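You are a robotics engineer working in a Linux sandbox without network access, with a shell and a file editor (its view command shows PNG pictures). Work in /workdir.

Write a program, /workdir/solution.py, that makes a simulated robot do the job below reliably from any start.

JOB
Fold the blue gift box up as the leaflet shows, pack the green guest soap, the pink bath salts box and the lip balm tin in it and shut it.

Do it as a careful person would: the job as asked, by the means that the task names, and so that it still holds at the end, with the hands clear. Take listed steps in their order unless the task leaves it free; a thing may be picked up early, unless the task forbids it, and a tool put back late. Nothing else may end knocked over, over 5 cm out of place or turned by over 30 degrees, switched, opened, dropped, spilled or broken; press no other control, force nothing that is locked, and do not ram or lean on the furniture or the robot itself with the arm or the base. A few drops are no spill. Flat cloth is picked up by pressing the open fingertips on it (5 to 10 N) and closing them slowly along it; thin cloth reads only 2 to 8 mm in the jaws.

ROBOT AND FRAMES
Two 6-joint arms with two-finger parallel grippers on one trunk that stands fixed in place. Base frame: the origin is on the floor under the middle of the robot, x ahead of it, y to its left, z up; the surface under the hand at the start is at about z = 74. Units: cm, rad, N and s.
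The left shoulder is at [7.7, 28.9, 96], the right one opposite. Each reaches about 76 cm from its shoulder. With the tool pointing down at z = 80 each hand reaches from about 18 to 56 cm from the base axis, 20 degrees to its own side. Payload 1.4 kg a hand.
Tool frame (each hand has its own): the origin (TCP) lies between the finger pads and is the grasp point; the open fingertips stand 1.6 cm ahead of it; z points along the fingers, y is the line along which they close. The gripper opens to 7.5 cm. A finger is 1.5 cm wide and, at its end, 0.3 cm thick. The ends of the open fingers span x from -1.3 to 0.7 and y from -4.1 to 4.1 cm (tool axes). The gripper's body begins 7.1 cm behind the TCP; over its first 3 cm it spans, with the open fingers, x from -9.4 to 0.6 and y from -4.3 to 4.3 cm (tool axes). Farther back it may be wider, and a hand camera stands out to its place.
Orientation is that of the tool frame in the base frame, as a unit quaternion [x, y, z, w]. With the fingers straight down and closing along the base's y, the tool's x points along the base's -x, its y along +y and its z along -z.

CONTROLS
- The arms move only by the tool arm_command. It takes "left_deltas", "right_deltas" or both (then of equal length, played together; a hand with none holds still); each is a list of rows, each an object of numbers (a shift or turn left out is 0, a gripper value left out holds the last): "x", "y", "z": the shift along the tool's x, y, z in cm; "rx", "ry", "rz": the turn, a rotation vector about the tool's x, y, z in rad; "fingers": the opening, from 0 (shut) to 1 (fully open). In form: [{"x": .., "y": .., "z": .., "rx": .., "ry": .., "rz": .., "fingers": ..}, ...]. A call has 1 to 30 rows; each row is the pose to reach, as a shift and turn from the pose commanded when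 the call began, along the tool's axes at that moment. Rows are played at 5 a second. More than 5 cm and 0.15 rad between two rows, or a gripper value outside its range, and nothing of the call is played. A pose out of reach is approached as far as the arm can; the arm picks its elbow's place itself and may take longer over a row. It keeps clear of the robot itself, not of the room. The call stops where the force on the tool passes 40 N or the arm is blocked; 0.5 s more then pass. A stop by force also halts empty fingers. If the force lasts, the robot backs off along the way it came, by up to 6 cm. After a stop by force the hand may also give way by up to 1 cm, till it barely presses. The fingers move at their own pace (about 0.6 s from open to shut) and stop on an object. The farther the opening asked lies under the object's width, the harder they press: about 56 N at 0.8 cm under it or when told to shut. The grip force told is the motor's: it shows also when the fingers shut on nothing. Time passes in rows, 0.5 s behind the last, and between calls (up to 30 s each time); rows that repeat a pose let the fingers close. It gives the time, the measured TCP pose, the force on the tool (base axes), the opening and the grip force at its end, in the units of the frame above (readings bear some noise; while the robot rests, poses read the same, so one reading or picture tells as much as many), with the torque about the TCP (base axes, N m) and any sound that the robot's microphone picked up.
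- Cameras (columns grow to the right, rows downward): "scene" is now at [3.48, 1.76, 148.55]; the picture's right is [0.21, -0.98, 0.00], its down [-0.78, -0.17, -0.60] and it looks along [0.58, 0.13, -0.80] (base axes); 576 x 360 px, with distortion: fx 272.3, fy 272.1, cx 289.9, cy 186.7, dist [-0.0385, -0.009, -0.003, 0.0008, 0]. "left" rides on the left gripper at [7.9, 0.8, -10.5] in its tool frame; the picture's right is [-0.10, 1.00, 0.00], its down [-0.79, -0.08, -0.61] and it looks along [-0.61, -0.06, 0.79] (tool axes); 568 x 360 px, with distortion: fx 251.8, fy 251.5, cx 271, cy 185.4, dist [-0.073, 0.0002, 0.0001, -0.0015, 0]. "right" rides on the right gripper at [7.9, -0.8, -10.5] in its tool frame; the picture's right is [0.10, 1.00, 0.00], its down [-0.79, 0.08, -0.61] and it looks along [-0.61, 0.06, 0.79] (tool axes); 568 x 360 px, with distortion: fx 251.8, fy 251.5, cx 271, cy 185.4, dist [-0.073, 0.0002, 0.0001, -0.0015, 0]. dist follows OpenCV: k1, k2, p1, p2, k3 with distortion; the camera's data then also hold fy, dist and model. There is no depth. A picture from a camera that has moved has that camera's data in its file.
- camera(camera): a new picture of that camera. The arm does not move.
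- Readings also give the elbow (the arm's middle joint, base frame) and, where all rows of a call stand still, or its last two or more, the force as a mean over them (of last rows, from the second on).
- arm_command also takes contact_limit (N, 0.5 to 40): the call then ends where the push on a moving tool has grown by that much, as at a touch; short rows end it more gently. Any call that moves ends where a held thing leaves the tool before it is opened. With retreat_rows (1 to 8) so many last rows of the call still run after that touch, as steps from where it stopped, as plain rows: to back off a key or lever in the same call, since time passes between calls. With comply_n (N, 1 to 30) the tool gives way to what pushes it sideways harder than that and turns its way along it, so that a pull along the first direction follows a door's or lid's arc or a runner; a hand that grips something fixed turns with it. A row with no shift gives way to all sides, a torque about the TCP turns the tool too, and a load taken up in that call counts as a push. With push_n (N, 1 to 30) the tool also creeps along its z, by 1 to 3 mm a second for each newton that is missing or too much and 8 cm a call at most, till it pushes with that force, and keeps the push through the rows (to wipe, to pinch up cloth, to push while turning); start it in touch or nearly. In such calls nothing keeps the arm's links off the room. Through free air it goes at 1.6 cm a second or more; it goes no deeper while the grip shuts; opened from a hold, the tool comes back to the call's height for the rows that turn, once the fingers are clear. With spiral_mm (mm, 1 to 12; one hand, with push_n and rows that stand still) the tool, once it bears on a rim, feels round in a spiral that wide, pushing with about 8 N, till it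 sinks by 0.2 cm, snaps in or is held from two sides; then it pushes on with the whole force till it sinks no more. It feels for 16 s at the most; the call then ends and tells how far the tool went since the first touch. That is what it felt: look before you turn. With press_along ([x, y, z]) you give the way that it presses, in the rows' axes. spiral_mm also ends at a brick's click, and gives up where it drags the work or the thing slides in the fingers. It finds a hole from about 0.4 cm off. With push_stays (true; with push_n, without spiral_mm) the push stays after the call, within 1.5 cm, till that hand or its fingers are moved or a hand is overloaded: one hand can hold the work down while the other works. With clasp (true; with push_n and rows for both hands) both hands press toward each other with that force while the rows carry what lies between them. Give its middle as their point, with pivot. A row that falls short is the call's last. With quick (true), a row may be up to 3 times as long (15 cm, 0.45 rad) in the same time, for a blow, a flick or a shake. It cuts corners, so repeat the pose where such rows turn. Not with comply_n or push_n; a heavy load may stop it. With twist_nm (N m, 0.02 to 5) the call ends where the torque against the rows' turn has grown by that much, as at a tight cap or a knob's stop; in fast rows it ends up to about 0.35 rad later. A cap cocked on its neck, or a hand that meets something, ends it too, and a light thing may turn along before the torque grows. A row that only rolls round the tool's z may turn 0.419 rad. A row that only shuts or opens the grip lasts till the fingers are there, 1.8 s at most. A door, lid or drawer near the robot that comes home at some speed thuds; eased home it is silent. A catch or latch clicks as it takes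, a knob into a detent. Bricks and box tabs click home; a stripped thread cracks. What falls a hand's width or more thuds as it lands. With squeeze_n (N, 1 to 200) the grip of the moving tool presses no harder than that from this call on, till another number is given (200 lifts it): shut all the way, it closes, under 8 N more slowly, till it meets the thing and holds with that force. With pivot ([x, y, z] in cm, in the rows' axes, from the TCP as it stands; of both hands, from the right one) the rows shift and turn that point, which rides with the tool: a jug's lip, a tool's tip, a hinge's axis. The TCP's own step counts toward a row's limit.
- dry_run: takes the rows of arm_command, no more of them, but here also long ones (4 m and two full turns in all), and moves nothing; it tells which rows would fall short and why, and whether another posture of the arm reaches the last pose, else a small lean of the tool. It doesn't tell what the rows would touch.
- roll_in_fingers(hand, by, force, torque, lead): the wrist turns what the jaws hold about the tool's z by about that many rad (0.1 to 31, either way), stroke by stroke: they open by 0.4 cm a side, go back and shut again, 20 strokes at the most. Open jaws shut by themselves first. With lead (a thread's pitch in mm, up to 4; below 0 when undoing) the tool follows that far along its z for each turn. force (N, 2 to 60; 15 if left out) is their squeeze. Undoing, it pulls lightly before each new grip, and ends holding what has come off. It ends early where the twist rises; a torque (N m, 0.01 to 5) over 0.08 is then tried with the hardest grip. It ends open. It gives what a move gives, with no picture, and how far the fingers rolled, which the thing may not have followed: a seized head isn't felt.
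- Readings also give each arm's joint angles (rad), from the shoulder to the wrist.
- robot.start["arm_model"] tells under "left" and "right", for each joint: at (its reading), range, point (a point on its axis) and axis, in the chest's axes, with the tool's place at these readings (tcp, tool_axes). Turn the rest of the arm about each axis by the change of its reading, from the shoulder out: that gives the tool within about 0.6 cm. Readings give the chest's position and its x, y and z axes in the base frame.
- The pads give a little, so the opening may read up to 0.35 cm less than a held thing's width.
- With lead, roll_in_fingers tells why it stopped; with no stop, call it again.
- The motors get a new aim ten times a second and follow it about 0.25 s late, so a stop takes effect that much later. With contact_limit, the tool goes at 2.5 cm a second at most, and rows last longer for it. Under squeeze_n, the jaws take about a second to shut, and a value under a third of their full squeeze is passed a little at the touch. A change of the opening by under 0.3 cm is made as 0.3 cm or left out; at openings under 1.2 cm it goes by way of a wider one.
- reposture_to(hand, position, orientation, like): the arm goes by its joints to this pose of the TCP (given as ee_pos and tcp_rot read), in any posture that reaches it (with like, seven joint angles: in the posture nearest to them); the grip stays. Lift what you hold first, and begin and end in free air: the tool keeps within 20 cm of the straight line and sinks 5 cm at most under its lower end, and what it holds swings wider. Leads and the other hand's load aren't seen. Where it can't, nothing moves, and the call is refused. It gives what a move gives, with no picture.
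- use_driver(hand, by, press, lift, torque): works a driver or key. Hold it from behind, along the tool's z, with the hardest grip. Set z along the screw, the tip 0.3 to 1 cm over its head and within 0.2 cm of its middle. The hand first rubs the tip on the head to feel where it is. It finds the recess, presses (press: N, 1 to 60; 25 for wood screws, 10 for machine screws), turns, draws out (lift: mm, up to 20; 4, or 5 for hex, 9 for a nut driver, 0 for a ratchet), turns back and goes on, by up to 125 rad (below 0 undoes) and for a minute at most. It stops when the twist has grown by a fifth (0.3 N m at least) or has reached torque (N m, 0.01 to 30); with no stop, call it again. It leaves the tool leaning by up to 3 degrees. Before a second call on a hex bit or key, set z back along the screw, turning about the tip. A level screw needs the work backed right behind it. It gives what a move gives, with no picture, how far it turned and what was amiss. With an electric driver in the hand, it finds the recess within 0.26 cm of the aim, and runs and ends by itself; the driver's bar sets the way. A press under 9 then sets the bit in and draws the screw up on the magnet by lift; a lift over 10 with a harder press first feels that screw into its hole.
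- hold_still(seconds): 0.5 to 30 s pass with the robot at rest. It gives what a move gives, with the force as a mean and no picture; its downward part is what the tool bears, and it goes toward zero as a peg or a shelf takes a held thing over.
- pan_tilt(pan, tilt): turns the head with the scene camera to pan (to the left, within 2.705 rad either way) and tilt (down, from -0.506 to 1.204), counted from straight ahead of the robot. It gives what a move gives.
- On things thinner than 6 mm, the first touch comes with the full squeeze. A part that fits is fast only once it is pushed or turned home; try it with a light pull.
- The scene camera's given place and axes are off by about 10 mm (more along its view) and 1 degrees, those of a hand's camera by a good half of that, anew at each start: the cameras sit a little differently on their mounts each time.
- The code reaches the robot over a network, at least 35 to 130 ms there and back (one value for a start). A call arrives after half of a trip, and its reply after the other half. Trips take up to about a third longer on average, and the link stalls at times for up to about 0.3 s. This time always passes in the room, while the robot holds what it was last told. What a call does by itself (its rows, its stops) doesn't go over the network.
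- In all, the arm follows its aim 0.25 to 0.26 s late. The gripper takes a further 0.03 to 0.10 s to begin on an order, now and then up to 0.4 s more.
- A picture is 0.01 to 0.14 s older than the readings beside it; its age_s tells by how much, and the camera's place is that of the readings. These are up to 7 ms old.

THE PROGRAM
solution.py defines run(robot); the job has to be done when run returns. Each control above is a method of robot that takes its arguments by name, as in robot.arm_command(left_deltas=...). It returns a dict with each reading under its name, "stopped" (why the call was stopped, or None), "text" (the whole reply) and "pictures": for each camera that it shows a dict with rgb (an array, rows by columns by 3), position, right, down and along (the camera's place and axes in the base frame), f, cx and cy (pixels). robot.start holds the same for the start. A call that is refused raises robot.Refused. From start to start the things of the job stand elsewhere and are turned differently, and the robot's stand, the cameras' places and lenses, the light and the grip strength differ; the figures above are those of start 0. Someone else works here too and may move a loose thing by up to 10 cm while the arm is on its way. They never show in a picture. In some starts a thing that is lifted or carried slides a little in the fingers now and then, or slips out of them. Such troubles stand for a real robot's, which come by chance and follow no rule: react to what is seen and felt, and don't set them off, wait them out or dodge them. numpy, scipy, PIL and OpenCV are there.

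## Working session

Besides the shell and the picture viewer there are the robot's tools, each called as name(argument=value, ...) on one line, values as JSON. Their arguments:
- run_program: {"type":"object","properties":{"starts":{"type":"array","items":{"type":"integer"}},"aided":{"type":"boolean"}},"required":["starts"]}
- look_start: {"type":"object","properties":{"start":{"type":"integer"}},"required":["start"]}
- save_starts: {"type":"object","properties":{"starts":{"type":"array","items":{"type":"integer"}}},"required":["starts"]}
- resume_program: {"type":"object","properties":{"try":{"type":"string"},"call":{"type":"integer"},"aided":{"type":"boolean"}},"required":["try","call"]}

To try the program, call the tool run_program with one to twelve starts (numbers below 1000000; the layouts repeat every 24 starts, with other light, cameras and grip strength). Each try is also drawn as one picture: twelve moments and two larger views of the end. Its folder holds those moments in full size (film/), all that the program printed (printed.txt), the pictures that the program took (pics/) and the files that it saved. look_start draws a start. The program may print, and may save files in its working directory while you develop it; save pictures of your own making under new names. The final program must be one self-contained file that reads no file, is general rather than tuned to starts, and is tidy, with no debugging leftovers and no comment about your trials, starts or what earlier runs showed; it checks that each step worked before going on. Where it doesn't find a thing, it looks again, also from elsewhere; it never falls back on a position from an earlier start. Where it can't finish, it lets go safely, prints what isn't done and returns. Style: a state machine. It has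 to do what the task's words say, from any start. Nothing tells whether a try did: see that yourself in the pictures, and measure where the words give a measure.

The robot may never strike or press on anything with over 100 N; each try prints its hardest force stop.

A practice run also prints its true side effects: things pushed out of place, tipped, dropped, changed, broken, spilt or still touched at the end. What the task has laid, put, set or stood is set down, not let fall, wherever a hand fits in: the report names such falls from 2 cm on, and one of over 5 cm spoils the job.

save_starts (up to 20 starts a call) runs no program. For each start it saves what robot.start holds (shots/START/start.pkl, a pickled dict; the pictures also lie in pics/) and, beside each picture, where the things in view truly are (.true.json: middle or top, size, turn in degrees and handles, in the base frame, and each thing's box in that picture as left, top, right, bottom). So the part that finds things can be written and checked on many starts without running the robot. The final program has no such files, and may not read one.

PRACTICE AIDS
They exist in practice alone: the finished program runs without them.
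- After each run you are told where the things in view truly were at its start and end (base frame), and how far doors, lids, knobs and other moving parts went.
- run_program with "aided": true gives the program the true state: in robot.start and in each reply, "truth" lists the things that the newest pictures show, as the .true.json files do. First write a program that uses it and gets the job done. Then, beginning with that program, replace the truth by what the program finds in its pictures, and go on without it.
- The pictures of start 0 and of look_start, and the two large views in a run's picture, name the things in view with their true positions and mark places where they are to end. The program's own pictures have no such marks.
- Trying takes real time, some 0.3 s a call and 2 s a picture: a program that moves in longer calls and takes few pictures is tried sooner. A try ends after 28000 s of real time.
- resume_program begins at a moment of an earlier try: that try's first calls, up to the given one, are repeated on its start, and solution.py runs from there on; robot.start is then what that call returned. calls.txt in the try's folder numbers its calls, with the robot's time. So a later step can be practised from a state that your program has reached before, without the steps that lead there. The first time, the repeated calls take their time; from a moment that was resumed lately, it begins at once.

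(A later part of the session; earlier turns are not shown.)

```bash
cd /workdir; wc -l src/*; cat src/a_head.py src/b_arm.py
```

```text
   71 src/a_head.py
  172 src/b_arm.py
   95 src/c_card.py
  236 src/d_sight.py
   65 src/e_route.py
  155 src/f_fold.py
  693 src/g_job.py
   65 src/h_states.py
 1552 total
"""Fold the blue gift box, pack the three gifts in it and shut it.

Box frame: X to the right, Y toward the lid, z up from the table, origin in the middle of the box's floor.
Work on a side is written for the right side and mirrored for the left one (side = RIGHT or LEFT).
"""
import re
from collections import Counter, namedtuple
from itertools import product

import cv2
import numpy as np
from scipy.optimize import least_squares
from scipy.spatial.transform import Rotation

TABLE = 74.0
RIGHT, LEFT = 1, -1
HAND = {RIGHT: 'right', LEFT: 'left'}
FULL_GAP = 7.5
EX, EY, EZ = np.eye(3)
TCP = np.zeros(3)


class Failed(Exception):
    """A step did not work."""


def check(good, trouble):
    if not good:
        raise Failed(trouble)


def tried(action, *arguments):
    """Whether the action went through."""
    try:
        action(*arguments)
    except Failed as trouble:
        print(trouble)
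        return False
    return True


def vec(*parts):
    return np.array(parts, float)


def unit(degrees):
    return vec(np.cos(np.radians(degrees)), np.sin(np.radians(degrees)))


def bearing(way):
    return np.degrees(np.arctan2(way[1], way[0]))


def turn(axis, degrees):
    return cv2.Rodrigues(np.radians(degrees) * np.asarray(axis, float))[0]


def spin_between(first, second):
    """The rotation vector from one set of axes to another, in the first one's axes."""
    return Rotation.from_matrix(first.T @ second).as_rotvec()


def nudged(place, axes, change):
    """A pose shifted (cm) and turned (degrees) along its own axes."""
    return place + axes @ change[:3], axes @ turn(change[3:], 1)


def wrap(degrees):
    return (degrees + 180) % 360 - 180


# ---------------------------------------------------------------- arms

JOINT_LOW = vec(-2.583, -1.536, 0.45, -1.536, 0.035, -2.059)
JOINT_HIGH = vec(3.019, 2.059, 3.054, 1.536, 3.107, 2.059)
JOINT_STIFFNESS = vec(80, 80, 80, 10, 10, 10)
JOINT_DRAG = vec(3, 7, 5, 4, 4, 4) / 1000  # rad that friction keeps a joint behind its command
UPPER_ARM, FOREARM, FOREARM_RISE, WRIST, HAND_LENGTH, HAND_OFFSET = 26.4, 24.5, 6.0, 7.4, 16.63, 4.4
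LONGEST_SPAN = 51.25
MOST_GIVE = 14.0  # an arm that trails its command much farther counts as blocked
SHOULDER = {'left': vec(6, 30, 96), 'right': vec(6, -30, 96)}
Aim = namedtuple('Aim', 'place axes gap')


def solve_arm(hand, place, axes):
    """The joint angles that come nearest to this pose of the TCP, and by how much the arm is too short for it."""
    s = 1 if hand == 'left' else -1
    wrist = place - HAND_LENGTH * axes[:, 2] - HAND_OFFSET * axes[:, 0] - SHOULDER[hand]
    swing = np.arctan2(wrist[1], wrist[0])
    local = turn(EZ, -np.degrees(swing)) @ axes
    yaw, pitch = np.arcsin(np.clip(local[1, 2], -1, 1)), np.arctan2(-local[2, 2], local[0, 2])
    out, up = np.hypot(*wrist[:2]) - 2 - WRIST * np.cos(pitch), wrist[2] + WRIST * np.sin(pitch)
    lower, slope, lack = np.hypot(FOREARM, FOREARM_RISE), np.arctan2(up, out), np.hypot(out, up) - LONGEST_SPAN
    span = LONGEST_SPAN + min(lack, 0)
    first = slope + np.arccos((UPPER_ARM ** 2 + span ** 2 - lower ** 2) / (2 * UPPER_ARM * span))
    second = np.arctan2(span * np.sin(slope) - UPPER_ARM * np.sin(first), span * np.cos(slope) - UPPER_ARM * np.cos(first))
    second -= np.arctan2(FOREARM_RISE, FOREARM)
    rest = (turn(EY, np.degrees(pitch)) @ turn(EZ, np.degrees(yaw))).T @ local
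    roll = np.arctan2(rest[2, 1], rest[1, 1])
    return vec(-s * swing, np.pi / 2 - first, first - second, pitch + second, np.pi / 2 + s * yaw, -s * roll), lack


def joints_for(hand, place, axes):
    return solve_arm(hand, place, axes)[0]


def arm_shape(hand, q):
    """The TCP's place and axes at these joint angles, and each joint's place and axis."""
    s = 1 if hand == 'left' else -1
    plane, root = turn(EZ, np.degrees(-s * q[0])), SHOULDER[hand]
    first, second = np.pi / 2 - q[1], np.pi / 2 - q[1] - q[2]
    pitch = q[3] - second

    def along(slope):
        return plane @ vec(np.cos(slope), 0, np.sin(slope))

    shoulder = root + 2 * along(0)
    elbow = shoulder + UPPER_ARM * along(first)
    knuckle = elbow + FOREARM * along(second) + FOREARM_RISE * along(second + np.pi / 2)
    wrist = knuckle + WRIST * along(-pitch)
    pitched = plane @ turn(EY, np.degrees(pitch))
    yawed = pitched @ turn(EZ, np.degrees(s * (q[4] - np.pi / 2)))
    axes = yawed @ turn(EX, np.degrees(-s * q[5])) @ turn(EY, 90)
    place = wrist + HAND_LENGTH * axes[:, 2] + HAND_OFFSET * axes[:, 0]
    spins = [-s * EZ, plane[:, 1], plane[:, 1], plane[:, 1], s * pitched[:, 2], -s * yawed[:, 0]]
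    return place, axes, np.array([root, shoulder, elbow, knuckle, wrist, wrist]), np.array(spins)


def within_reach(hand, place, axes, spare=1.0):
    """Whether the arm gets to this pose with `spare` cm to go and no joint at its end."""
    q, lack = solve_arm(hand, place, axes)
    return lack < -spare and min((q - JOINT_LOW).min(), (JOINT_HIGH - q).min()) > .06


def under_load(hand, place, axes, force, at):
    """The pose to command so that the soft arm rests at this pose while its point `at` pushes with `force`, or with
    less where the arm would give way too far."""
    if not np.any(force):
        return place, axes
    q = joints_for(hand, place, axes)
    _, _, points, spins = arm_shape(hand, q)
    bend = np.cross(spins, (at - points) / 100) @ force / JOINT_STIFFNESS
    give = np.linalg.norm(arm_shape(hand, q + bend)[0] - place)
    return arm_shape(hand, q + bend * min(1, MOST_GIVE / give))[:2]


def attitude(camera, nod=0.0, tilt=0.0):
    """Tool axes with the fingers down and the camera toward this heading; nod swings the fingertips away from the
    camera's side, tilt swings them to the left of that heading."""
    return turn(EZ, camera) @ turn(EX, tilt) @ turn(EY, nod) @ np.diag([1.0, -1, -1])


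def between(first, second, part):
    """The aim that lies this part of the way from one aim to another."""
    return Aim(first.place + part * (second.place - first.place),
               first.axes @ turn(spin_between(first.axes, second.axes), np.degrees(part)),
               first.gap + part * (second.gap - first.gap))


class Arms:
    """Moves both arms by true poses in the base frame and keeps track of what was last commanded."""

    def __init__(self, robot):
        self.robot, self.last = robot, robot.start
        self.zero = {hand: np.zeros(6) for hand in HAND.values()}  # true joint angles less their readings
        self.aim, self.sent, self.lead = {}, {}, {}
        self.busy = ()  # the hands that moved last
        for hand in HAND.values():
            self.start_anew(hand, self.gap(hand))

    def start_anew(self, hand, gap):
        """Takes the measured pose as the commanded one."""
        self.aim[hand], self.sent[hand], self.lead[hand] = Aim(*self.pose(hand), gap), self.reading(hand), np.zeros(6)

    def reading(self, hand):
        return np.array(self.last[hand + '_ee_pos'], float), Rotation.from_quat(self.last[hand + '_tcp_rot']).as_matrix()

    def pose(self, hand):
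        return arm_shape(hand, joints_for(hand, *self.reading(hand)) + self.zero[hand])[:2]

    def gap(self, hand):
        return float(self.last[hand + '_finger_gap'])

    def wait(self, seconds):
        self.last = self.robot.hold_still(seconds=seconds)

    def steps(self, hand, aims, step):
        """The aims with so many poses between them that no row is longer than step."""
        rows, before = [], self.aim[hand]
        for aim in aims:
            count = 1 + int(max(np.linalg.norm(aim.place - before.place) / min(3.3, step),
                                np.linalg.norm(spin_between(before.axes, aim.axes)) / min(.09, step / 12)))
            rows += [between(before, aim, part) for part in np.arange(1, count + 1) / count]
            before = aim
        return rows

    def move(self, paths, step=4.0, restarts=3, **options):
        """Plays {hand: [aims]} and raises Failed where the moving hands are stopped. It goes on where the stop only
        came from card slipping off a finger, or from the friction in an arm that holds still."""
        rows = {hand: self.steps(hand, aims, step) for hand, aims in paths.items()}
        count, self.busy = max(map(len, rows.values())), tuple(paths)
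        for first in range(0, count, 30):
            deltas, before = {}, (dict(self.aim), dict(self.sent), dict(self.lead))
            for hand, aims in rows.items():
                part = [aims[min(i, len(aims) - 1)] for i in range(first, min(count, first + 30))]
                start = self.sent[hand]
                deltas[hand + '_deltas'] = [self.row(start, self.send(hand, aim), aim.gap) for aim in part]
            try:
                self.last = self.robot.arm_command(**deltas, **options)
            except self.robot.Refused as refusal:
                self.aim, self.sent, self.lead = before
                raise Failed(str(refusal))
            stop, held = self.last['stopped'], {hand: aim for hand, aim in self.aim.items() if hand not in rows}
            for hand in HAND.values():
                if stop or any(key.startswith(hand + ' hand out of reach') for key in self.last):
                    self.start_anew(hand, self.aim[hand].gap)
            if stop:
                check(restarts and ('left the tool' in stop or any(f'({hand} hand)' in stop for hand in held)), stop)
                for hand, aim in held.items():
                    self.press(hand, aim, .9)
                done = first + int(re.search(r'\d+', stop).group())
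                return self.move({hand: aims[done:] or aims[-1:] for hand, aims in rows.items()}, step, restarts - 1, **options)

    def press(self, hand, aim, share=1.0):
        """Leans toward an aim that lies beyond what the hand touches; less far, if the arm takes that for a blockage."""
        start = self.aim[hand]
        check(any(tried(self.move, {hand: [between(start, aim, share * part)]}, 1.2, 0) for part in (1, .75, .55)),
              f'the {hand} hand cannot hold the card down')

    def send(self, hand, aim):
        """Takes the aim as the next one and gives the pose to command: each joint a little ahead, against its friction."""
        before, q = joints_for(hand, *self.aim[hand][:2]), joints_for(hand, *aim[:2])
        self.lead[hand] = np.clip(self.lead[hand] + 1.5 * (q - before), -JOINT_DRAG, JOINT_DRAG)
        q = np.clip(q + self.lead[hand] - self.zero[hand], JOINT_LOW + .02, JOINT_HIGH - .02)
        self.aim[hand], self.sent[hand] = aim, arm_shape(hand, q)[:2]
        return self.sent[hand]

    @staticmethod
    def row(start, pose, gap):
        values = (*start[1].T @ (pose[0] - start[0]), *spin_between(start[1], pose[1]), np.clip(gap / FULL_GAP, 0, 1))
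        return dict(zip(('x', 'y', 'z', 'rx', 'ry', 'rz', 'fingers'), map(float, values)))
```

```bash
cd /workdir; cat src/c_card.py src/e_route.py src/f_fold.py
```

```text
# ---------------------------------------------------------------- the card

CARD = 0.3
Panel = namedtuple('Panel', 'parent hinge axis outline')


def oblong(left, right, front, back):
    return [(left, front), (right, front), (right, back), (left, back)]


def whole(half):
    """The outline whose right half is given."""
    return half + [(-x, y) for x, y in half[::-1]]


def cut_blank():
    ear = [(9.5, 6.2), (14.6, 6.2), (15.0, 6.6), (15.0, 10.35), (12.6, 11.72), (9.5, 11.9)]
    wing = [(8.68, 12.45), (9.6, 12.6), (11.15, 13.5), (12.7, 15.2), (14.13, 17.3), (14.13, 21.1), (8.68, 23.0)]
    panels = {'floor': Panel(None, None, None, oblong(-9.83, 9.83, -5.9, 5.9)),
              'front': Panel('floor', (0, -5.9), -EX, oblong(-9.5, 9.5, -12.17, -5.9)),
              'back': Panel('floor', (0, 5.9), EX, oblong(-9.5, 9.5, 5.9, 12.19)),
              'lid': Panel('back', (0, 12.19), EX, oblong(-8.68, 8.68, 12.19, 23.68)),
              'tuck': Panel('lid', (0, 23.68), EX, whole([(8.3, 23.68), (8.25, 27.3), (7.9, 28.4), (7.1, 29.15), (6.1, 29.42)]))}
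    for side, name in HAND.items():
        for part, parent, hinge, outline in (
                ('front ear', 'front', 9.5, [(x, -y) for x, y in ear]),
                ('back ear', 'back', 9.5, ear),
                ('outer wall', 'floor', 9.83, oblong(9.83, 16.13, -6, 6)),
                ('wall top', name + ' outer wall', 16.13, oblong(16.13, 16.79, -5.6, 5.6)),
                ('inner wall', name + ' wall top', 16.79, [(16.79, -5.6), (22.9, -5.3), (22.9, 5.3), (16.79, 5.6)]),
                ('wing', 'lid', 8.68, wing)):
            panels[f'{name} {part}'] = Panel(parent, (side * hinge, 0), -side * EY, [(side * x, y) for x, y in outline])
    return panels


PANELS = cut_blank()


def rim(outline, spacing=.5):
    """Points round a panel's upper and lower edge, and the edge's direction at each."""
    points, ways = [], []
    for a, b in zip(np.array(outline), np.roll(outline, -1, 0)):
        count = int(np.linalg.norm(b - a) / spacing) + 1
        for part in (np.arange(count) + .5) / count:
            points += [(*(a + part * (b - a)), z) for z in (0, CARD)]
            ways += 2 * [(*(b - a) / np.linalg.norm(b - a), 0)]
    return np.array(points), np.array(ways)


RIMS = {name: rim(panel.outline) for name, panel in PANELS.items()}


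class Box:
    """Where the card lies and how far (degrees) its creases are folded."""

    def __init__(self, x, y, yaw, folds=()):
        self.x, self.y, self.yaw, self.folds = x, y, yaw, dict(folds)

    @property
    def origin(self):
        return vec(self.x, self.y, TABLE)

    @property
    def axes(self):
        return turn(EZ, self.yaw)

    def point(self, x, y, z=0.0):
        return self.origin + self.axes @ vec(x, y, z)

    def holds(self, place):
        """Whether this place on the table is within the floor."""
        return bool(np.all(np.abs((place - self.origin[:2]) @ self.axes[:2, :2]) < (9, 5.9)))

    def folded(self, folds):
        return Box(self.x, self.y, self.yaw, {**self.folds, **folds})

    def panels(self):
        """Each panel's rotation and shift from the flat blank's own frame into the base frame."""
        placed = {None: (self.axes, self.origin)}
        for name, panel in PANELS.items():
            spin, shift = placed[panel.parent]
            if self.folds.get(name):
                fold, hinge = turn(panel.axis, self.folds[name]), vec(*panel.hinge, CARD / 2)
                spin, shift = spin @ fold, shift + spin @ (hinge - fold @ hinge)
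            placed[name] = spin, shift
        return {name: placed[name] for name in PANELS}

    def rims(self, ahead=0.0):
        """Each panel's rim points in the base frame, moved along their edge by `ahead`."""
        return [(RIMS[name][0] + ahead * RIMS[name][1]) @ spin.T + shift for name, (spin, shift) in self.panels().items()]

    def rim(self, ahead=0.0):
        return np.concatenate(self.rims(ahead))


# ---------------------------------------------------------------- where to work

SQUARE = -90.0  # the yaw of a box whose front faces the robot
BLANK_MIDDLE = vec(0, 6, 0)
BLANK_RIM = Box(0, 0, 0).rim()[::4, :2]


def room_at(room, box, points):
    """The least room at these points of the box's frame."""
    cells = (points @ box.axes[:2, :2].T + (box.x, box.y) - GRID_CORNER) / GRID_STEP
    columns, rows = np.clip(np.round(cells).astype(int), 0, np.array(room.shape[::-1]) - 1).T
    return room[rows, columns].min()


def footprint_of(box):
    """The points, in its own frame, that the card covers, and those that the right fingers need beside it."""
    points = Box(0, 0, 0, box.folds).rim()[::4, :2]
    return np.vstack([points, points[(np.abs(points[:, 1]) < 1.5) | (np.abs(points[:, 1] - 8.4) < 1.5)] + (2.1, 0)])


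def best_station(room, footprint, nearest, wish):
    """The free place, no nearer than x = nearest, that is handiest for both arms."""
    places = [Box(x, y, SQUARE) for x in np.arange(nearest, nearest + 8) for y in np.arange(7, 26, .5)]
    return min(places, key=lambda box: np.hypot(box.x - wish[0], box.y - wish[1]) + 20 * max(0, 1.2 - room_at(room, box, footprint)))


def blank_at(middle, yaw):
    return Box(*(middle - (turn(EZ, yaw) @ BLANK_MIDDLE)[:2]), yaw)


def next_stroke(room, edge, box, station):
    """The shift of the blank's middle and its turn that come next on a free way to the station, or None if it is there."""
    here, there = box.point(*BLANK_MIDDLE)[:2], station.point(*BLANK_MIDDLE)[:2]
    spin = wrap(station.yaw - box.yaw)
    if np.hypot(box.x - station.x, box.y - station.y) < 1.1 and abs(spin) < 2.5:
        return None

    def squeeze(start, end, yaw, by):
        count = int(max(np.linalg.norm(end - start), abs(by) / 3)) + 1
        return sum(max(0, min(1.5, spare) - room_at(room, blank_at(start + part * (end - start), yaw + part * by), BLANK_RIM))
                   for part in np.arange(1, count + 1) / count)

    def cost(spot):
        length = np.linalg.norm(spot - here) + np.linalg.norm(there - spot) + .1 * np.linalg.norm(there - spot)
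        return length + 5 * (squeeze(here, spot, box.yaw, 0) + squeeze(spot, spot, box.yaw, spin) + squeeze(spot, there, station.yaw, 0))

    spare = room_at(room, station, BLANK_RIM) - .5
    shift = there - here
    if squeeze(here, there, box.yaw, spin) > 1 and abs(spin) > 6:
        shift = min([here] + [vec(x, y) for x in np.arange(edge + 14, 52, 2.5) for y in np.arange(8, 32, 2)], key=cost) - here
        spin *= np.linalg.norm(shift) < 2.5
    part = min(1, 10 / (np.linalg.norm(shift) + 1e-6), 36 / (abs(spin) + 1e-6))
    return part * shift, part * spin


def press_spot(poses, side, edge):
    """The point of the blank, well inside its rim and over the table in all these poses, for this side's hand."""
    spots = np.concatenate([np.stack(np.meshgrid(np.arange(-x, x + .1), np.arange(near, far + .1)), -1).reshape(-1, 2)
                            for x, near, far in ((20, -3, 3), (12, -9, 9), (6, 9, 26), (11, 17, 20))])
    tracks = np.array([spots @ pose.axes[:2, :2].T + (pose.x, pose.y) for pose in poses])
    middle = poses[len(poses) // 2].point(*BLANK_MIDDLE)[:2]
    apart = np.linalg.norm(tracks[len(poses) // 2] - middle - (-1, -15 * side), axis=1)
    return spots[np.argmin(apart + 100 * (tracks[..., 0].min(0) < edge + 3.5))]


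# ---------------------------------------------------------------- a hand at work


def fingertip(axes, gap, finger):
    """Tool coordinates of the end of a finger's pad; of a nodding hand, its lower corner."""
    return vec(np.clip(-4 * axes[2, 0], -.5, .5), finger * gap / 2, 1.6)


class Worker:
    """One hand at work in the box's frame, mirrored for the left side."""

    def __init__(self, arms, box, hand, side):
        self.arms, self.box, self.hand = arms, box, hand
        self.mirror = np.diag([side, 1.0, 1.0])
        self.flip = np.diag([1.0, side, 1.0])

    @property
    def gap(self):
        return self.arms.gap(self.hand)

    def aim(self, point, axes, gap=0.0, finger=0, force=(0, 0, 0), tip=None, at=None):
        """The aim that puts a fingertip (finger -1, 1, or 0 for the middle) or the tool's point `tip` on the point,
        pushing with the force there or at `at`."""
        frame, origin = self.box.axes @ self.mirror, self.box.origin
        place = origin + frame @ (vec(*point) - axes @ (fingertip(axes, gap, finger) if tip is None else tip))
        loaded = origin + frame @ vec(*(point if at is None else at))
        return Aim(*under_load(self.hand, place, frame @ axes @ self.flip, frame @ vec(*force), loaded), gap)

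    def reaching(self, axes, *points, tip=None, most=22):
        """These axes, nodded so much more that the arm gets to all the points."""
        for extra in range(most + 1):
            nodded = axes @ turn(EY, -extra)
            if all(within_reach(self.hand, *self.aim(point, nodded, tip=tip)[:2]) for point in points):
                break
        if extra: note('  extra nod', self.hand, extra)
        return nodded

    def go(self, *aims, step=4.0, **options):
        self.arms.move({self.hand: list(aims)}, step, **options)

    def press(self, aim):
        self.arms.press(self.hand, aim)

    def where(self, gap=0.0, finger=0, tip=None):
        """Where that fingertip or point of the tool is now."""
        frame = self.box.axes @ self.mirror
        place, tool = self.arms.pose(self.hand)
        axes = frame.T @ tool @ self.flip
        return frame.T @ (place - self.box.origin) + axes @ (fingertip(axes, gap, finger) if tip is None else tip)

    def rise(self, height):
        """Straight up till the TCP is that far over the table."""
        gap = self.arms.aim[self.hand].gap
        place, axes = self.arms.pose(self.hand)
        self.go(Aim(place + .5 * EZ, axes, gap), Aim(vec(*place[:2], max(place[2] + .5, TABLE + height)), axes, gap))

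    def let_go(self, height):
        """Eases off, opens the fingers and rises."""
        place, axes = self.arms.pose(self.hand)
        self.go(Aim(place, axes, self.arms.aim[self.hand].gap))
        self.go(Aim(place, axes, min(FULL_GAP, self.gap + 3)))
        self.rise(height)

    def back_out(self):
        """Gets clear of whatever the fingers are at: eases off, opens them if they pinch, and draws back along them."""
        place, axes = self.arms.pose(self.hand)
        gap = min(FULL_GAP, self.gap + 2) if self.gap > .1 else 0
        self.go(Aim(place, axes, self.arms.aim[self.hand].gap))
        self.go(Aim(place, axes, gap), squeeze_n=200)
        self.go(Aim(place - 5 * axes[:, 2], axes, gap), step=2)
        self.rise(20)

    def is_at(self, point, within, tip=None):
        return np.linalg.norm(self.where(tip=tip) - point) < within

    def stand_by(self):
        """Up and out to the worker's side, where the hand hides nothing of the box."""
        self.rise(12)
        self.go(self.aim((22, 1, 13), attitude(-90, 15, -15)))

    def check_pinch(self, what):
        check(.1 < self.gap < .55, f'the fingers do not hold the {what}')

    def hold_down(self, point, axes, force):
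        x, y = point
        axes = self.reaching(axes, (x, y, .3), (x, y, 8))
        self.go(self.aim((x, y, 11), axes))
        self.go(self.aim((x, y, 1.5), axes), step=2.5)
        self.go(self.aim((x, y, .3), axes), step=1.2)
        self.press(self.aim((x, y, .3), axes, force=-force * EZ))
        note('holding', self.hand, self.where())

    def lift_edge(self, hinge, length, axes, top, push=5.0):
        """Presses a finger pad against the outer edge of a flat side panel and carries the edge up on its arc."""
        axes = self.reaching(axes, (hinge[0] + length - 5, hinge[1], 4))
        finger = 1 if axes[0, 1] > 0 else -1

        def aim(place, force=(0, 0)):
            return self.aim((hinge[0] + place[0], hinge[1], place[1]), axes, FULL_GAP, finger, (force[0], 0, force[1]))

        def place():
            return self.where(FULL_GAP, finger)[::2] - (hinge[0], 0)

        def low(spot, push, down):
            """Pushes at the spot, and presses at least so hard that the finger stays down while nothing is there."""
            aims = (aim(spot, (-push, -force)) for force in np.arange(down, 12, .5))
            return next((a for a in aims if (a.place + a.axes @ self.flip @ fingertip(axes, FULL_GAP, finger))[2] < TABLE + spot[1] - .3),
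                        aim(spot, (-push, -12)))

        start = length + 1.4
        self.go(aim((start, 10)))
        self.go(aim((start, 1.4)), step=3)
        self.go(aim((start, .1), (0, -4)), step=.6)
        floor = place()[1]
        self.go(aim((start, floor), (0, -2)), low((length, floor), push, 2), step=.6)
        for _ in range(4):
            edge = vec(place()[0], floor)
            check(edge[0] > length - 1.3, "the finger missed the card's edge")
            self.go(aim(edge, (-2, -5)), low(edge, push, 3), aim(edge, (-push, -1.5)), step=.6)
            if abs(place()[0] - edge[0]) < .15:
                break
        pivot = place() - (length, 0)
        note('edge', _, floor, pivot)
        check(abs(pivot[0]) < 1.3, "the finger missed the card's edge")
        angle = led = 0
        for _ in range(3):
            arc = np.arange(led, led + top - angle + 8, 3)
            self.go(*(aim(pivot + length * unit(a), -push * unit(.8 * a) + unit(a + 90)) for a in arc), step=.7)
            angle, led = bearing(place() - pivot), arc[-1]
            note('carried', np.linalg.norm(place() - pivot) - length, angle)
            if angle > top - 4:
                break
        self.go(aim(pivot + length * unit(angle)), *(aim(pivot + (length + 1.5) * unit(a)) for a in (angle, 30)), step=1.5)

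    def fold_over(self, hinge, outward, length, axes, top, push, radius, back, dwell, last=None):
        """Slides the shut fingers under a raised edge, pushes the panel round its hinge to `top` and holds it there."""
        out, centre = vec(*outward, 0), vec(*hinge, CARD / 2)

        def aim(angle, loaded):
            c, s = unit(angle)
            along, across = c * out + s * EZ, c * EZ - s * out
            force = np.interp(angle, (0, 30, 125, 160), (0, .7 * push, push, last or push)) * loaded
            return self.aim(centre + np.interp(angle, (8, 50), (length - 1, radius)) * along - .3 * across, axes, force=force * across)

        axes = self.reaching(axes, centre + radius * (unit(top)[0] * out + unit(top)[1] * EZ))
        self.go(self.aim(centre + (length + 1.5) * out + max(4, self.where()[2]) * EZ, axes))
        self.go(self.aim(centre + (length + 1.5) * out + 3 * EZ, axes))
        self.go(*(self.aim(centre + far * out + .3 * EZ, axes) for far in (length + 1.5, length - .8)), step=.8)
        self.go(*(aim(a, True) for a in np.linspace(8, top, (top - 8) // 8 + 1)), step=1)
        self.arms.wait(dwell)
        at = self.where() - centre
        note('swept', bearing((at @ out, at[2])) % 360, np.hypot(at @ out, at[2]))
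        self.go(*(aim(a, False) for a in np.linspace(top, back, 7)), step=1.5)
```

```bash
cd /workdir; sed -n 1,360p src/g_job.py
```

```text
# ---------------------------------------------------------------- the job

PARKED = {'left': Aim(vec(24, 40, 98), attitude(180), 0), 'right': Aim(vec(24, -34, 98), attitude(180), 0)}
# The hand's attitude (camera heading, nod, tilt) and the camera's distance for the looks that calibrate an arm.
CALIBRATION_LOOKS = ((-125, 5, -28, 30), (-90, 18, -25, 29), (-85, -8, -8, 29), (-55, 22, 8, 31), (-35, -10, -22, 29),
                     (-5, 24, -18, 32), (5, -8, 5, 30), (30, 12, 22, 30))
HEAD = .2, 1.1  # pan and tilt
GIFT_WIDTH = {'soap': 4.5, 'salts': 4.0, 'tin': 4.25}
SLOTS = (-5.1, -14), (0, 0), (5.1, 14)  # X of a gift's place, and the hand's tilt that keeps it off the wall there
# On the tuck flap's way in: the lid's and the flap's angle, the push back and down, and the play between the fingers.
TUCKING = ((35, 76, .3, 1, 1), (44, 84, .8, 1.5, .5), (49, 95, 2, 2, .2), (52, 106, 3, 2, 0), (53, 114, 3.7, 2, 0),
           (55, 117, 4, 2.5, 0), (61, 117, 4, 3, 0), (67, 116, 3.7, 3, 0), (72, 112, 3, 3, 0))
HAND_CAMERA, HAND_CAMERA_ALONG = vec(7.9, -.8, -10.5), vec(-.61, .06, .79)


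def on_lid(lid, tuck, along, x=0.0, off=0.0):
    """The point so far along the tuck flap and off its middle plane, with lid and flap at these angles."""
    return vec(x, 5.8, 6.44) + turn(EX, lid) @ (11.49 * EZ + turn(EX, tuck) @ (along * EZ + off * EY))


class Job:
    def __init__(self, robot):
        self.robot, self.arms = robot, Arms(robot)
        self.box = Box(45, 14, 0)
        self.correction = {camera: np.zeros(6) for camera in ('scene', 'left', 'right')}
        self.edge = self.room = self.carried = self.emptied = None
        self.packed = []

    # ------------------------------------------------------------ shared moves and looks

    def pair(self, side):
        """The hand of this side and its helper."""
        return Worker(self.arms, self.box, HAND[side], side), Worker(self.arms, self.box, HAND[-side], side)

    def worker(self, side):
        return self.pair(side)[0]

    def park(self, *sides):
        for side in sides:
            self.worker(side).rise(14)
        self.arms.move({HAND[side]: [PARKED[HAND[side]]] for side in sides})

    def view(self, camera='scene'):
        view = View(self.robot.camera(camera=camera)['pictures'][camera], self.correction[camera])
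        if camera in HAND.values():
            (read, read_axes), (true, true_axes) = self.arms.reading(camera), self.arms.pose(camera)
            spin = true_axes @ read_axes.T
            view.pose = true + spin @ (view.pose[0] - read), spin @ view.pose[1]
            view.hide_fingers()
        return view

    def views(self):
        """Pictures from the head: straight at the work first, then from turns to both sides."""
        yield self.view()
        for pan in (-.4, .7):
            self.robot.pan_tilt(pan=pan, tilt=HEAD[1])
            view = self.view()
            self.robot.pan_tilt(pan=HEAD[0], tilt=HEAD[1])
            yield view

    def see(self, folds=(), turns=range(-30, 31, 6)):
        """Looks where the box is now, with these creases expected to have changed."""
        for view in self.views():
            box = view.find_box(self.box.folded(dict(folds)), turns)
            if box:
                vars(self.box).update(vars(box))
                return view
        raise Failed('the box is not in sight')

    def see_fold(self, name, expected, least):
        """Checks by sight that a crease stays folded by at least so much."""
        view = self.see({name: expected})
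        self.box.folds.update(view.folds_of(self.box, {name: range(0, expected + 21, 4)}))
        note('fold', name, self.box.folds[name])
        check(self.fold(name) >= least, f'the {name} has not stayed up')

    def fold(self, name):
        return self.box.folds.get(name, 0)

    def hold(self, side, spot, axes, force):
        """The helper of this side holds the card down at the spot; looks where the card then lies."""
        work, helper = self.pair(side)
        if work.where()[2] < 2:
            work.stand_by()
        helper.hold_down(spot, axes, force)
        self.see()
        check(helper.is_at((*spot, 0), 2.5) and helper.where()[2] < 1.2, 'the card is not under the hand that holds it down')

    def hold_floor(self, side):
        if not self.pair(side)[1].is_at((-4.5, 2.5, 0), 3):
            self.hold(side, (-5, 2), attitude(-90, 5, 25), 23)

    # ------------------------------------------------------------ getting ready

    def survey(self):
        self.park(LEFT, RIGHT)
        self.robot.pan_tilt(pan=HEAD[0], tilt=HEAD[1])
        view = self.see(turns=range(0, 360, 6))
        self.edge = view.table_edge()
        self.room = view.room(self.edge)

    def place_blank(self):
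        """Slides the flat blank to where both hands reach all of it."""
        station = best_station(self.room, footprint_of(self.box), np.clip(self.edge + 11.5, 36, 46), (37, 10))
        note('station', self.edge, station.x, station.y)
        for _ in range(16):
            stroke = next_stroke(self.room, self.edge, self.box, station)
            if stroke is None:
                return
            self.slide_blank(*stroke)
            self.park(LEFT, RIGHT)
            self.see()
        raise Failed('the blank does not slide to its place')

    def slide_blank(self, shift, spin, press=10):
        """Presses both hands' fingertips on the blank and carries it along; it slips a little under them.
        Of a blank with raised walls they take the floor."""
        middle = self.box.point(*BLANK_MIDDLE)[:2]
        poses = [blank_at(middle + part * shift, self.box.yaw + part * spin) for part in np.linspace(0, 1.2, 7)]
        down, along, up = {}, {}, {}
        for side, hand in HAND.items():
            work = Worker(self.arms, Box(0, 0, 0), hand, RIGHT)
            spot = (5.5 * side, 2.5) if self.box.folds else press_spot(poses, side, self.edge)
            track = np.array([pose.point(*spot, CARD) - TABLE * EZ for pose in poses])
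            axes = attitude(180, 5, -25 * side) if self.box.folds else attitude(bearing(SHOULDER[hand] - track[3]), 12)
            axes = work.reaching(axes, track[0], track[-1], most=30)
            ways = np.gradient(track, axis=0)
            rubs = .36 * press * ways / np.maximum(np.linalg.norm(ways, axis=1, keepdims=True), .03)
            down[hand] = [work.aim(track[0] + height * EZ, axes) for height in (11 if self.box.folds else 8, 1.5)]
            along[hand] = [work.aim(track[0], axes), work.aim(track[0], axes, force=-press * EZ)]
            up[hand] = [work.aim(point, axes, force=rub - press * EZ) for point, rub in zip(track, rubs)]
            up[hand] += [up[hand][-1]] * 2 + [work.aim(track[-1] + height * EZ, axes) for height in (0, 2)]
        note('slide', shift, spin)
        self.arms.move(down)
        self.arms.move(along, 1.2)
        self.arms.move(up, 2.5)
        self.box = poses[-2].folded(self.box.folds)

    def calibrate_arms(self):
        """Looks at the flat blank with both hands' cameras, which tells how far off the arms' readings are."""
        sightings = []
        for side, hand in HAND.items():
            work, count = self.worker(side), len(sightings)
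            for *lean, distance in CALIBRATION_LOOKS:
                axes = attitude(*lean)
                aim = work.aim(vec(4, 4, 0) - distance * axes @ HAND_CAMERA_ALONG, axes, tip=HAND_CAMERA)
                if not within_reach(hand, *aim[:2]):
                    continue
                work.go(aim)
                view, (place, axes) = self.view(hand), self.arms.reading(hand)
                if view.find_camera(self.box):
                    frame = self.box.axes.T
                    sightings.append((hand, joints_for(hand, place, axes), (axes.T @ (view.given[0] - place), axes.T @ view.given[1]),
                                      (frame @ (view.pose[0] - self.box.origin), frame @ view.pose[1])))
            self.park(side)
            note('looks', hand, len(sightings) - count)
            check(len(sightings) >= count + 4, f'the {hand} camera did not make out the blank')
        before = self.box.folded({})
        self.see()
        check(np.hypot(self.box.x - before.x, self.box.y - before.y) < .5, 'the blank was moved')
        self.arms.zero, corrections, self.box = calibrate(sightings)
        view = self.view()
        check(view.fit_camera(self.box, (12, 6, 3, 2)) > 200, 'the head camera does not agree with the hands')
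        place, axes = view.given
        self.correction.update(corrections, scene=np.r_[axes.T @ (view.pose[0] - place), np.degrees(spin_between(axes, view.pose[1]))])
        self.edge += self.box.x - before.x
        self.room = view.room(self.edge)
        note('calibrated', self.box, *(np.degrees(z).round(1) for z in self.arms.zero.values()))

    # ------------------------------------------------------------ forming the tray of the box

    def back_ear(self, side):
        work, name = self.worker(side), HAND[side] + ' back ear'
        self.hold_floor(side)
        if self.fold(name) < 12:
            work.lift_edge((9.5, 8.4), 5.5, attitude(-90, 20, -15), 40)
        work.fold_over((9.5, 8.4), (1, 0), 5.5, attitude(-90, 20, -20), 157, 2.2, 4, back=70, dwell=10)
        work.stand_by()
        self.see_fold(name, 90, 68)

    def tip_floor(self):
        """Creases the front wall by holding it down and tipping the rest up by an ear, so that its edge comes off the table."""
        if self.fold('front') > 25:
            return
        work, helper = self.pair(LEFT)
        helper.rise(6)
        check(self.box.point(0, -8)[0] > self.edge + 1.5, 'the front wall lies over the edge of the table')
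        self.hold(LEFT, (-2, -8), attitude(180, 20, -10), 25)
        hinge, grip = vec(0, -5.9, .15), vec(9.7, 8.5, 3.4)
        axes = work.reaching(attitude(-90, 25), grip, tip=TCP)

        def aim(angle, gap=0.0, up=0.0):
            spin = turn(EX, angle)
            return work.aim(hinge + spin @ (grip - hinge) + up * EZ, spin @ axes, gap, tip=TCP,
                            force=spin @ EZ * np.clip(angle / 10 - 1, 0, 3))

        work.go(aim(0, 4.5, 6))
        work.go(aim(0, 4.5), step=2)
        work.go(aim(0), aim(0))
        note('pinched', work.gap)
        work.check_pinch('back ear')
        work.go(*map(aim, range(5, 46, 5)), step=1.5)
        note('tipped')
        work.go(*map(aim, range(40, 19, -5)), step=1.5)
        helper.rise(6)
        work.go(*map(aim, range(15, -1, -5)), step=1.5)
        work.go(aim(0, 4), step=1.5)
        work.stand_by()
        self.box.folds['front'] = 16

    def front_wall(self):
        work = self.worker(LEFT)
        self.hold(LEFT, (-4, 3), attitude(-90, 0, 35), 25)
        self.see_fold('front', round(self.fold('front')), 8)
        for x, nod in np.linspace((4, 20), (1, 6), 8):  # near its own shoulder the arm would fold up too far
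            if joints_for('left', *work.aim((x, -13.6, .5), attitude(0, nod, 15))[:2])[2] < 2.87:
                break
        work.fold_over((x, -5.9), (0, -1), 6.25, attitude(0, nod, 15), 155, 4.5, 4.5, back=70, dwell=20, last=9)
        work.stand_by()
        self.see_fold('front', 92, 60)

    def draw_in(self):
        """With raised walls the blank needs less room, and may fit at a handier place."""
        station = best_station(self.room, footprint_of(self.box), max(self.edge + 8, 38), (38, 10))
        shift, spin = vec(station.x - self.box.x, station.y - self.box.y), wrap(SQUARE - self.box.yaw)
        note('draw in', shift, spin)
        if shift.min() < -2.5 or abs(spin) > 8:
            for side in HAND:
                self.worker(side).stand_by()
            self.slide_blank(shift, spin)
            for side in HAND:
                self.worker(side).stand_by()
            self.see()

    def front_ear(self, side):
        work, lean = self.worker(side), turn(EX, 7)
        self.hold_floor(side)

        def aim(angle, gap=0.0, up=0.0, twist=None):
            axes = lean @ attitude(180 + (angle if twist is None else twist), 15)
            return work.aim(vec(9.5, -5.9, .15) + lean @ turn(EZ, angle) @ vec(3.6, 0, 4.4) + up * EZ, axes, gap, tip=TCP)

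        work.go(aim(5, 5.5, 6, 32))
        work.go(aim(5, 5.5, 0, 32), step=2)
        work.go(aim(12, 2, 0, 32), aim(32), aim(32), step=1)
        note('ear pinched', work.gap)
        work.check_pinch('front ear')
        work.go(*map(aim, range(40, 146, 10)), step=1.5)
        self.arms.wait(10)
        note('ear held', work.gap)
        work.check_pinch('front ear')
        work.go(*map(aim, range(135, 84, -10)), step=1.5)
        lean = turn(EX, -1)
        work.go(aim(85), step=1)
        work.go(aim(85, 3), aim(85, 3, 6), step=2)
        work.stand_by()
        self.see_fold(HAND[side] + ' front ear', 86, 50)

    def inner_wall(self, side):
        work, name = self.worker(side), HAND[side] + ' inner wall'
        self.hold_floor(side)
        if self.fold(name) < 12:
            work.lift_edge((16.5, 0), 6.4, attitude(-90, 10, -15), 58)
        work.fold_over((16.5, 0), (1, 0), 6.4, attitude(-90, 10, -20), 170, 3, 4.2, back=80, dwell=15)
        work.stand_by()
        self.box.folds[HAND[side] + ' wall top'] = 40
        self.see_fold(name, 55, 25)

    def back_wall(self):
        """Raises the back wall by its left ear, in strokes, and keeps hold of it."""
        work = self.worker(LEFT)
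        self.hold(LEFT, (-4, -2), attitude(-90, 15, 12), 20)
        hinge, grip = vec(0, 5.9, .15), vec(9.6, 4.0, 3.1)

        def aim(angle, lag, gap=0.0, up=0.0, down=0.0):
            return work.aim(hinge + turn(EX, angle) @ grip + up * EZ, attitude(-90, angle - lag), gap, tip=TCP,
                            force=-down * EZ, at=(5, 2, 0))

        start = self.fold('back')
        work.go(aim(start, min(45, start + 4), 4.5, 7))
        for top in (58, 85, 100)[min(2, int(start / 20)):]:
            lag = np.interp(start, (0, 26, 41), (4, 32, 45))
            work.go(aim(start, lag, 4, 3.5))
            work.go(aim(start, lag, 4), step=2)
            work.go(aim(start, lag), aim(start, lag))
            note('pinched', work.gap)
            work.check_pinch('back ear')
            work.go(*(aim(a, lag) for a in np.linspace(start, top, 12)), step=1.5)
            note('raised')
            work.check_pinch('back ear')
            if top < 90:
                self.arms.wait(10)
                work.go(*(aim(a, lag) for a in np.linspace(top, .5 * top, 6)), step=1.5)
                work.go(aim(.5 * top, lag, 4))
                start = .55 * top - 6
        along = self.box.axes.T @ self.arms.pose('left')[1][:, 2]
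        top = np.degrees(np.arctan2(along[1], -along[2])) + lag - 6
        work.go(aim(top, lag), step=1)
        work.press(aim(top, lag, down=18))
        self.worker(RIGHT).stand_by()
        self.see({'back': 90, 'lid': 0, 'tuck': 0})

    def outer_wall(self, side):
        """Lifts the outer wall by the raised inner one and creases it against the ears."""
        work, name = self.worker(side), HAND[side] + ' outer wall'
        if self.fold(name) > 36:
            return
        hinge, grip = vec(9.83, -.7, .15), vec(5.9, 0, 4.6)

        def hook(angle, gap=0.0, up=0.0):
            spin = turn(EY, -angle)
            return work.aim(hinge + spin @ grip + up * EZ, attitude(-90, 22, 6 + .35 * angle), gap, tip=TCP,
                            force=spin @ EZ * min(angle / 5, 2))

        if self.fold(name) < 10:
            work.go(hook(0, 5, 8))
            work.go(hook(0, 5), step=2)
            work.go(hook(0), hook(0))
            note('hook pinched', work.gap)
            work.check_pinch('inner wall')
            work.go(*map(hook, range(5, 46, 5)), step=1.2)
            note('outer up')
            work.go(*map(hook, range(40, 19, -5)), step=1.2)
            work.go(hook(20, 5), hook(20, 5, 6))
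        work.fold_over((9.83, -.5), (1, 0), 6.5, attitude(-90, 22, -35), 95, 4, 4.8, back=40, dwell=5)
        self.box.folds[name] = 50
        note('creased')

    def lock_side(self, side):
        """Raises the outer wall round the ears and tucks the inner wall down till its tabs click into the floor."""
        work = self.worker(side)
        finger = 1 if attitude(-90)[0, 1] > 0 else -1

        def aim(x, z, tilt, gap, force=(0, 0)):
            return work.aim((9.83 + x, -.5, z), attitude(-90, 22, -tilt), gap, finger, (force[0], 0, force[1]))

        def carry(angle, off=0.0, back=0.0, push=0.0, gap=5.5):
            tilt = np.interp(angle, (55, 90), (50, 38))
            tip = 4.4 * unit(angle) + (.15 + off) * unit(angle - 90) + (0, .15) + back * unit(90 - tilt)
            return aim(*tip, tilt, gap, push * unit(angle + 90))

        work.go(carry(42, 1.3, 5, gap=0), carry(42, 1.3, 5))
        work.go(carry(42, 1.3), step=1.2)
        work.go(*(carry(a, push=np.interp(a, (45, 90), (2, 5))) for a in range(50, 91, 5)), step=.7)
        note('wall', work.where(5.5, finger))
        for tilt, gap, z, down in ((23, 5.5, 4.3, 2), (12, 4.9, 3.7, 4), (0, 4, 2.8, 5), (0, 3, 1.1, 4)):
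            work.go(aim(.15, z, tilt, gap, (-3, -down)), step=.7)
            note('press', tilt, work.where(gap, finger), work.gap)
        work.go(aim(.1, 1.1, 0, 0, (0, -2)), aim(.1, 1.1, 0, 0, (0, -2)))
        thickness = work.gap
        note('pinch', thickness, work.where(thickness, finger))
        work.go(aim(1, 1.5, 0, 3))
        work.stand_by()
        check(.6 < thickness < 1.2, f'the {HAND[side]} inner wall is not down')
        self.see({f'{HAND[side]} {part}': 90 for part in ('outer wall', 'wall top', 'inner wall', 'front ear', 'back ear')} | {'front': 90})

    def clamp_side(self):
        """Takes the box by its finished right wall, so that the left hand is free."""
        work = self.worker(RIGHT)
        if self.worker(LEFT).where()[2] < 8:
```

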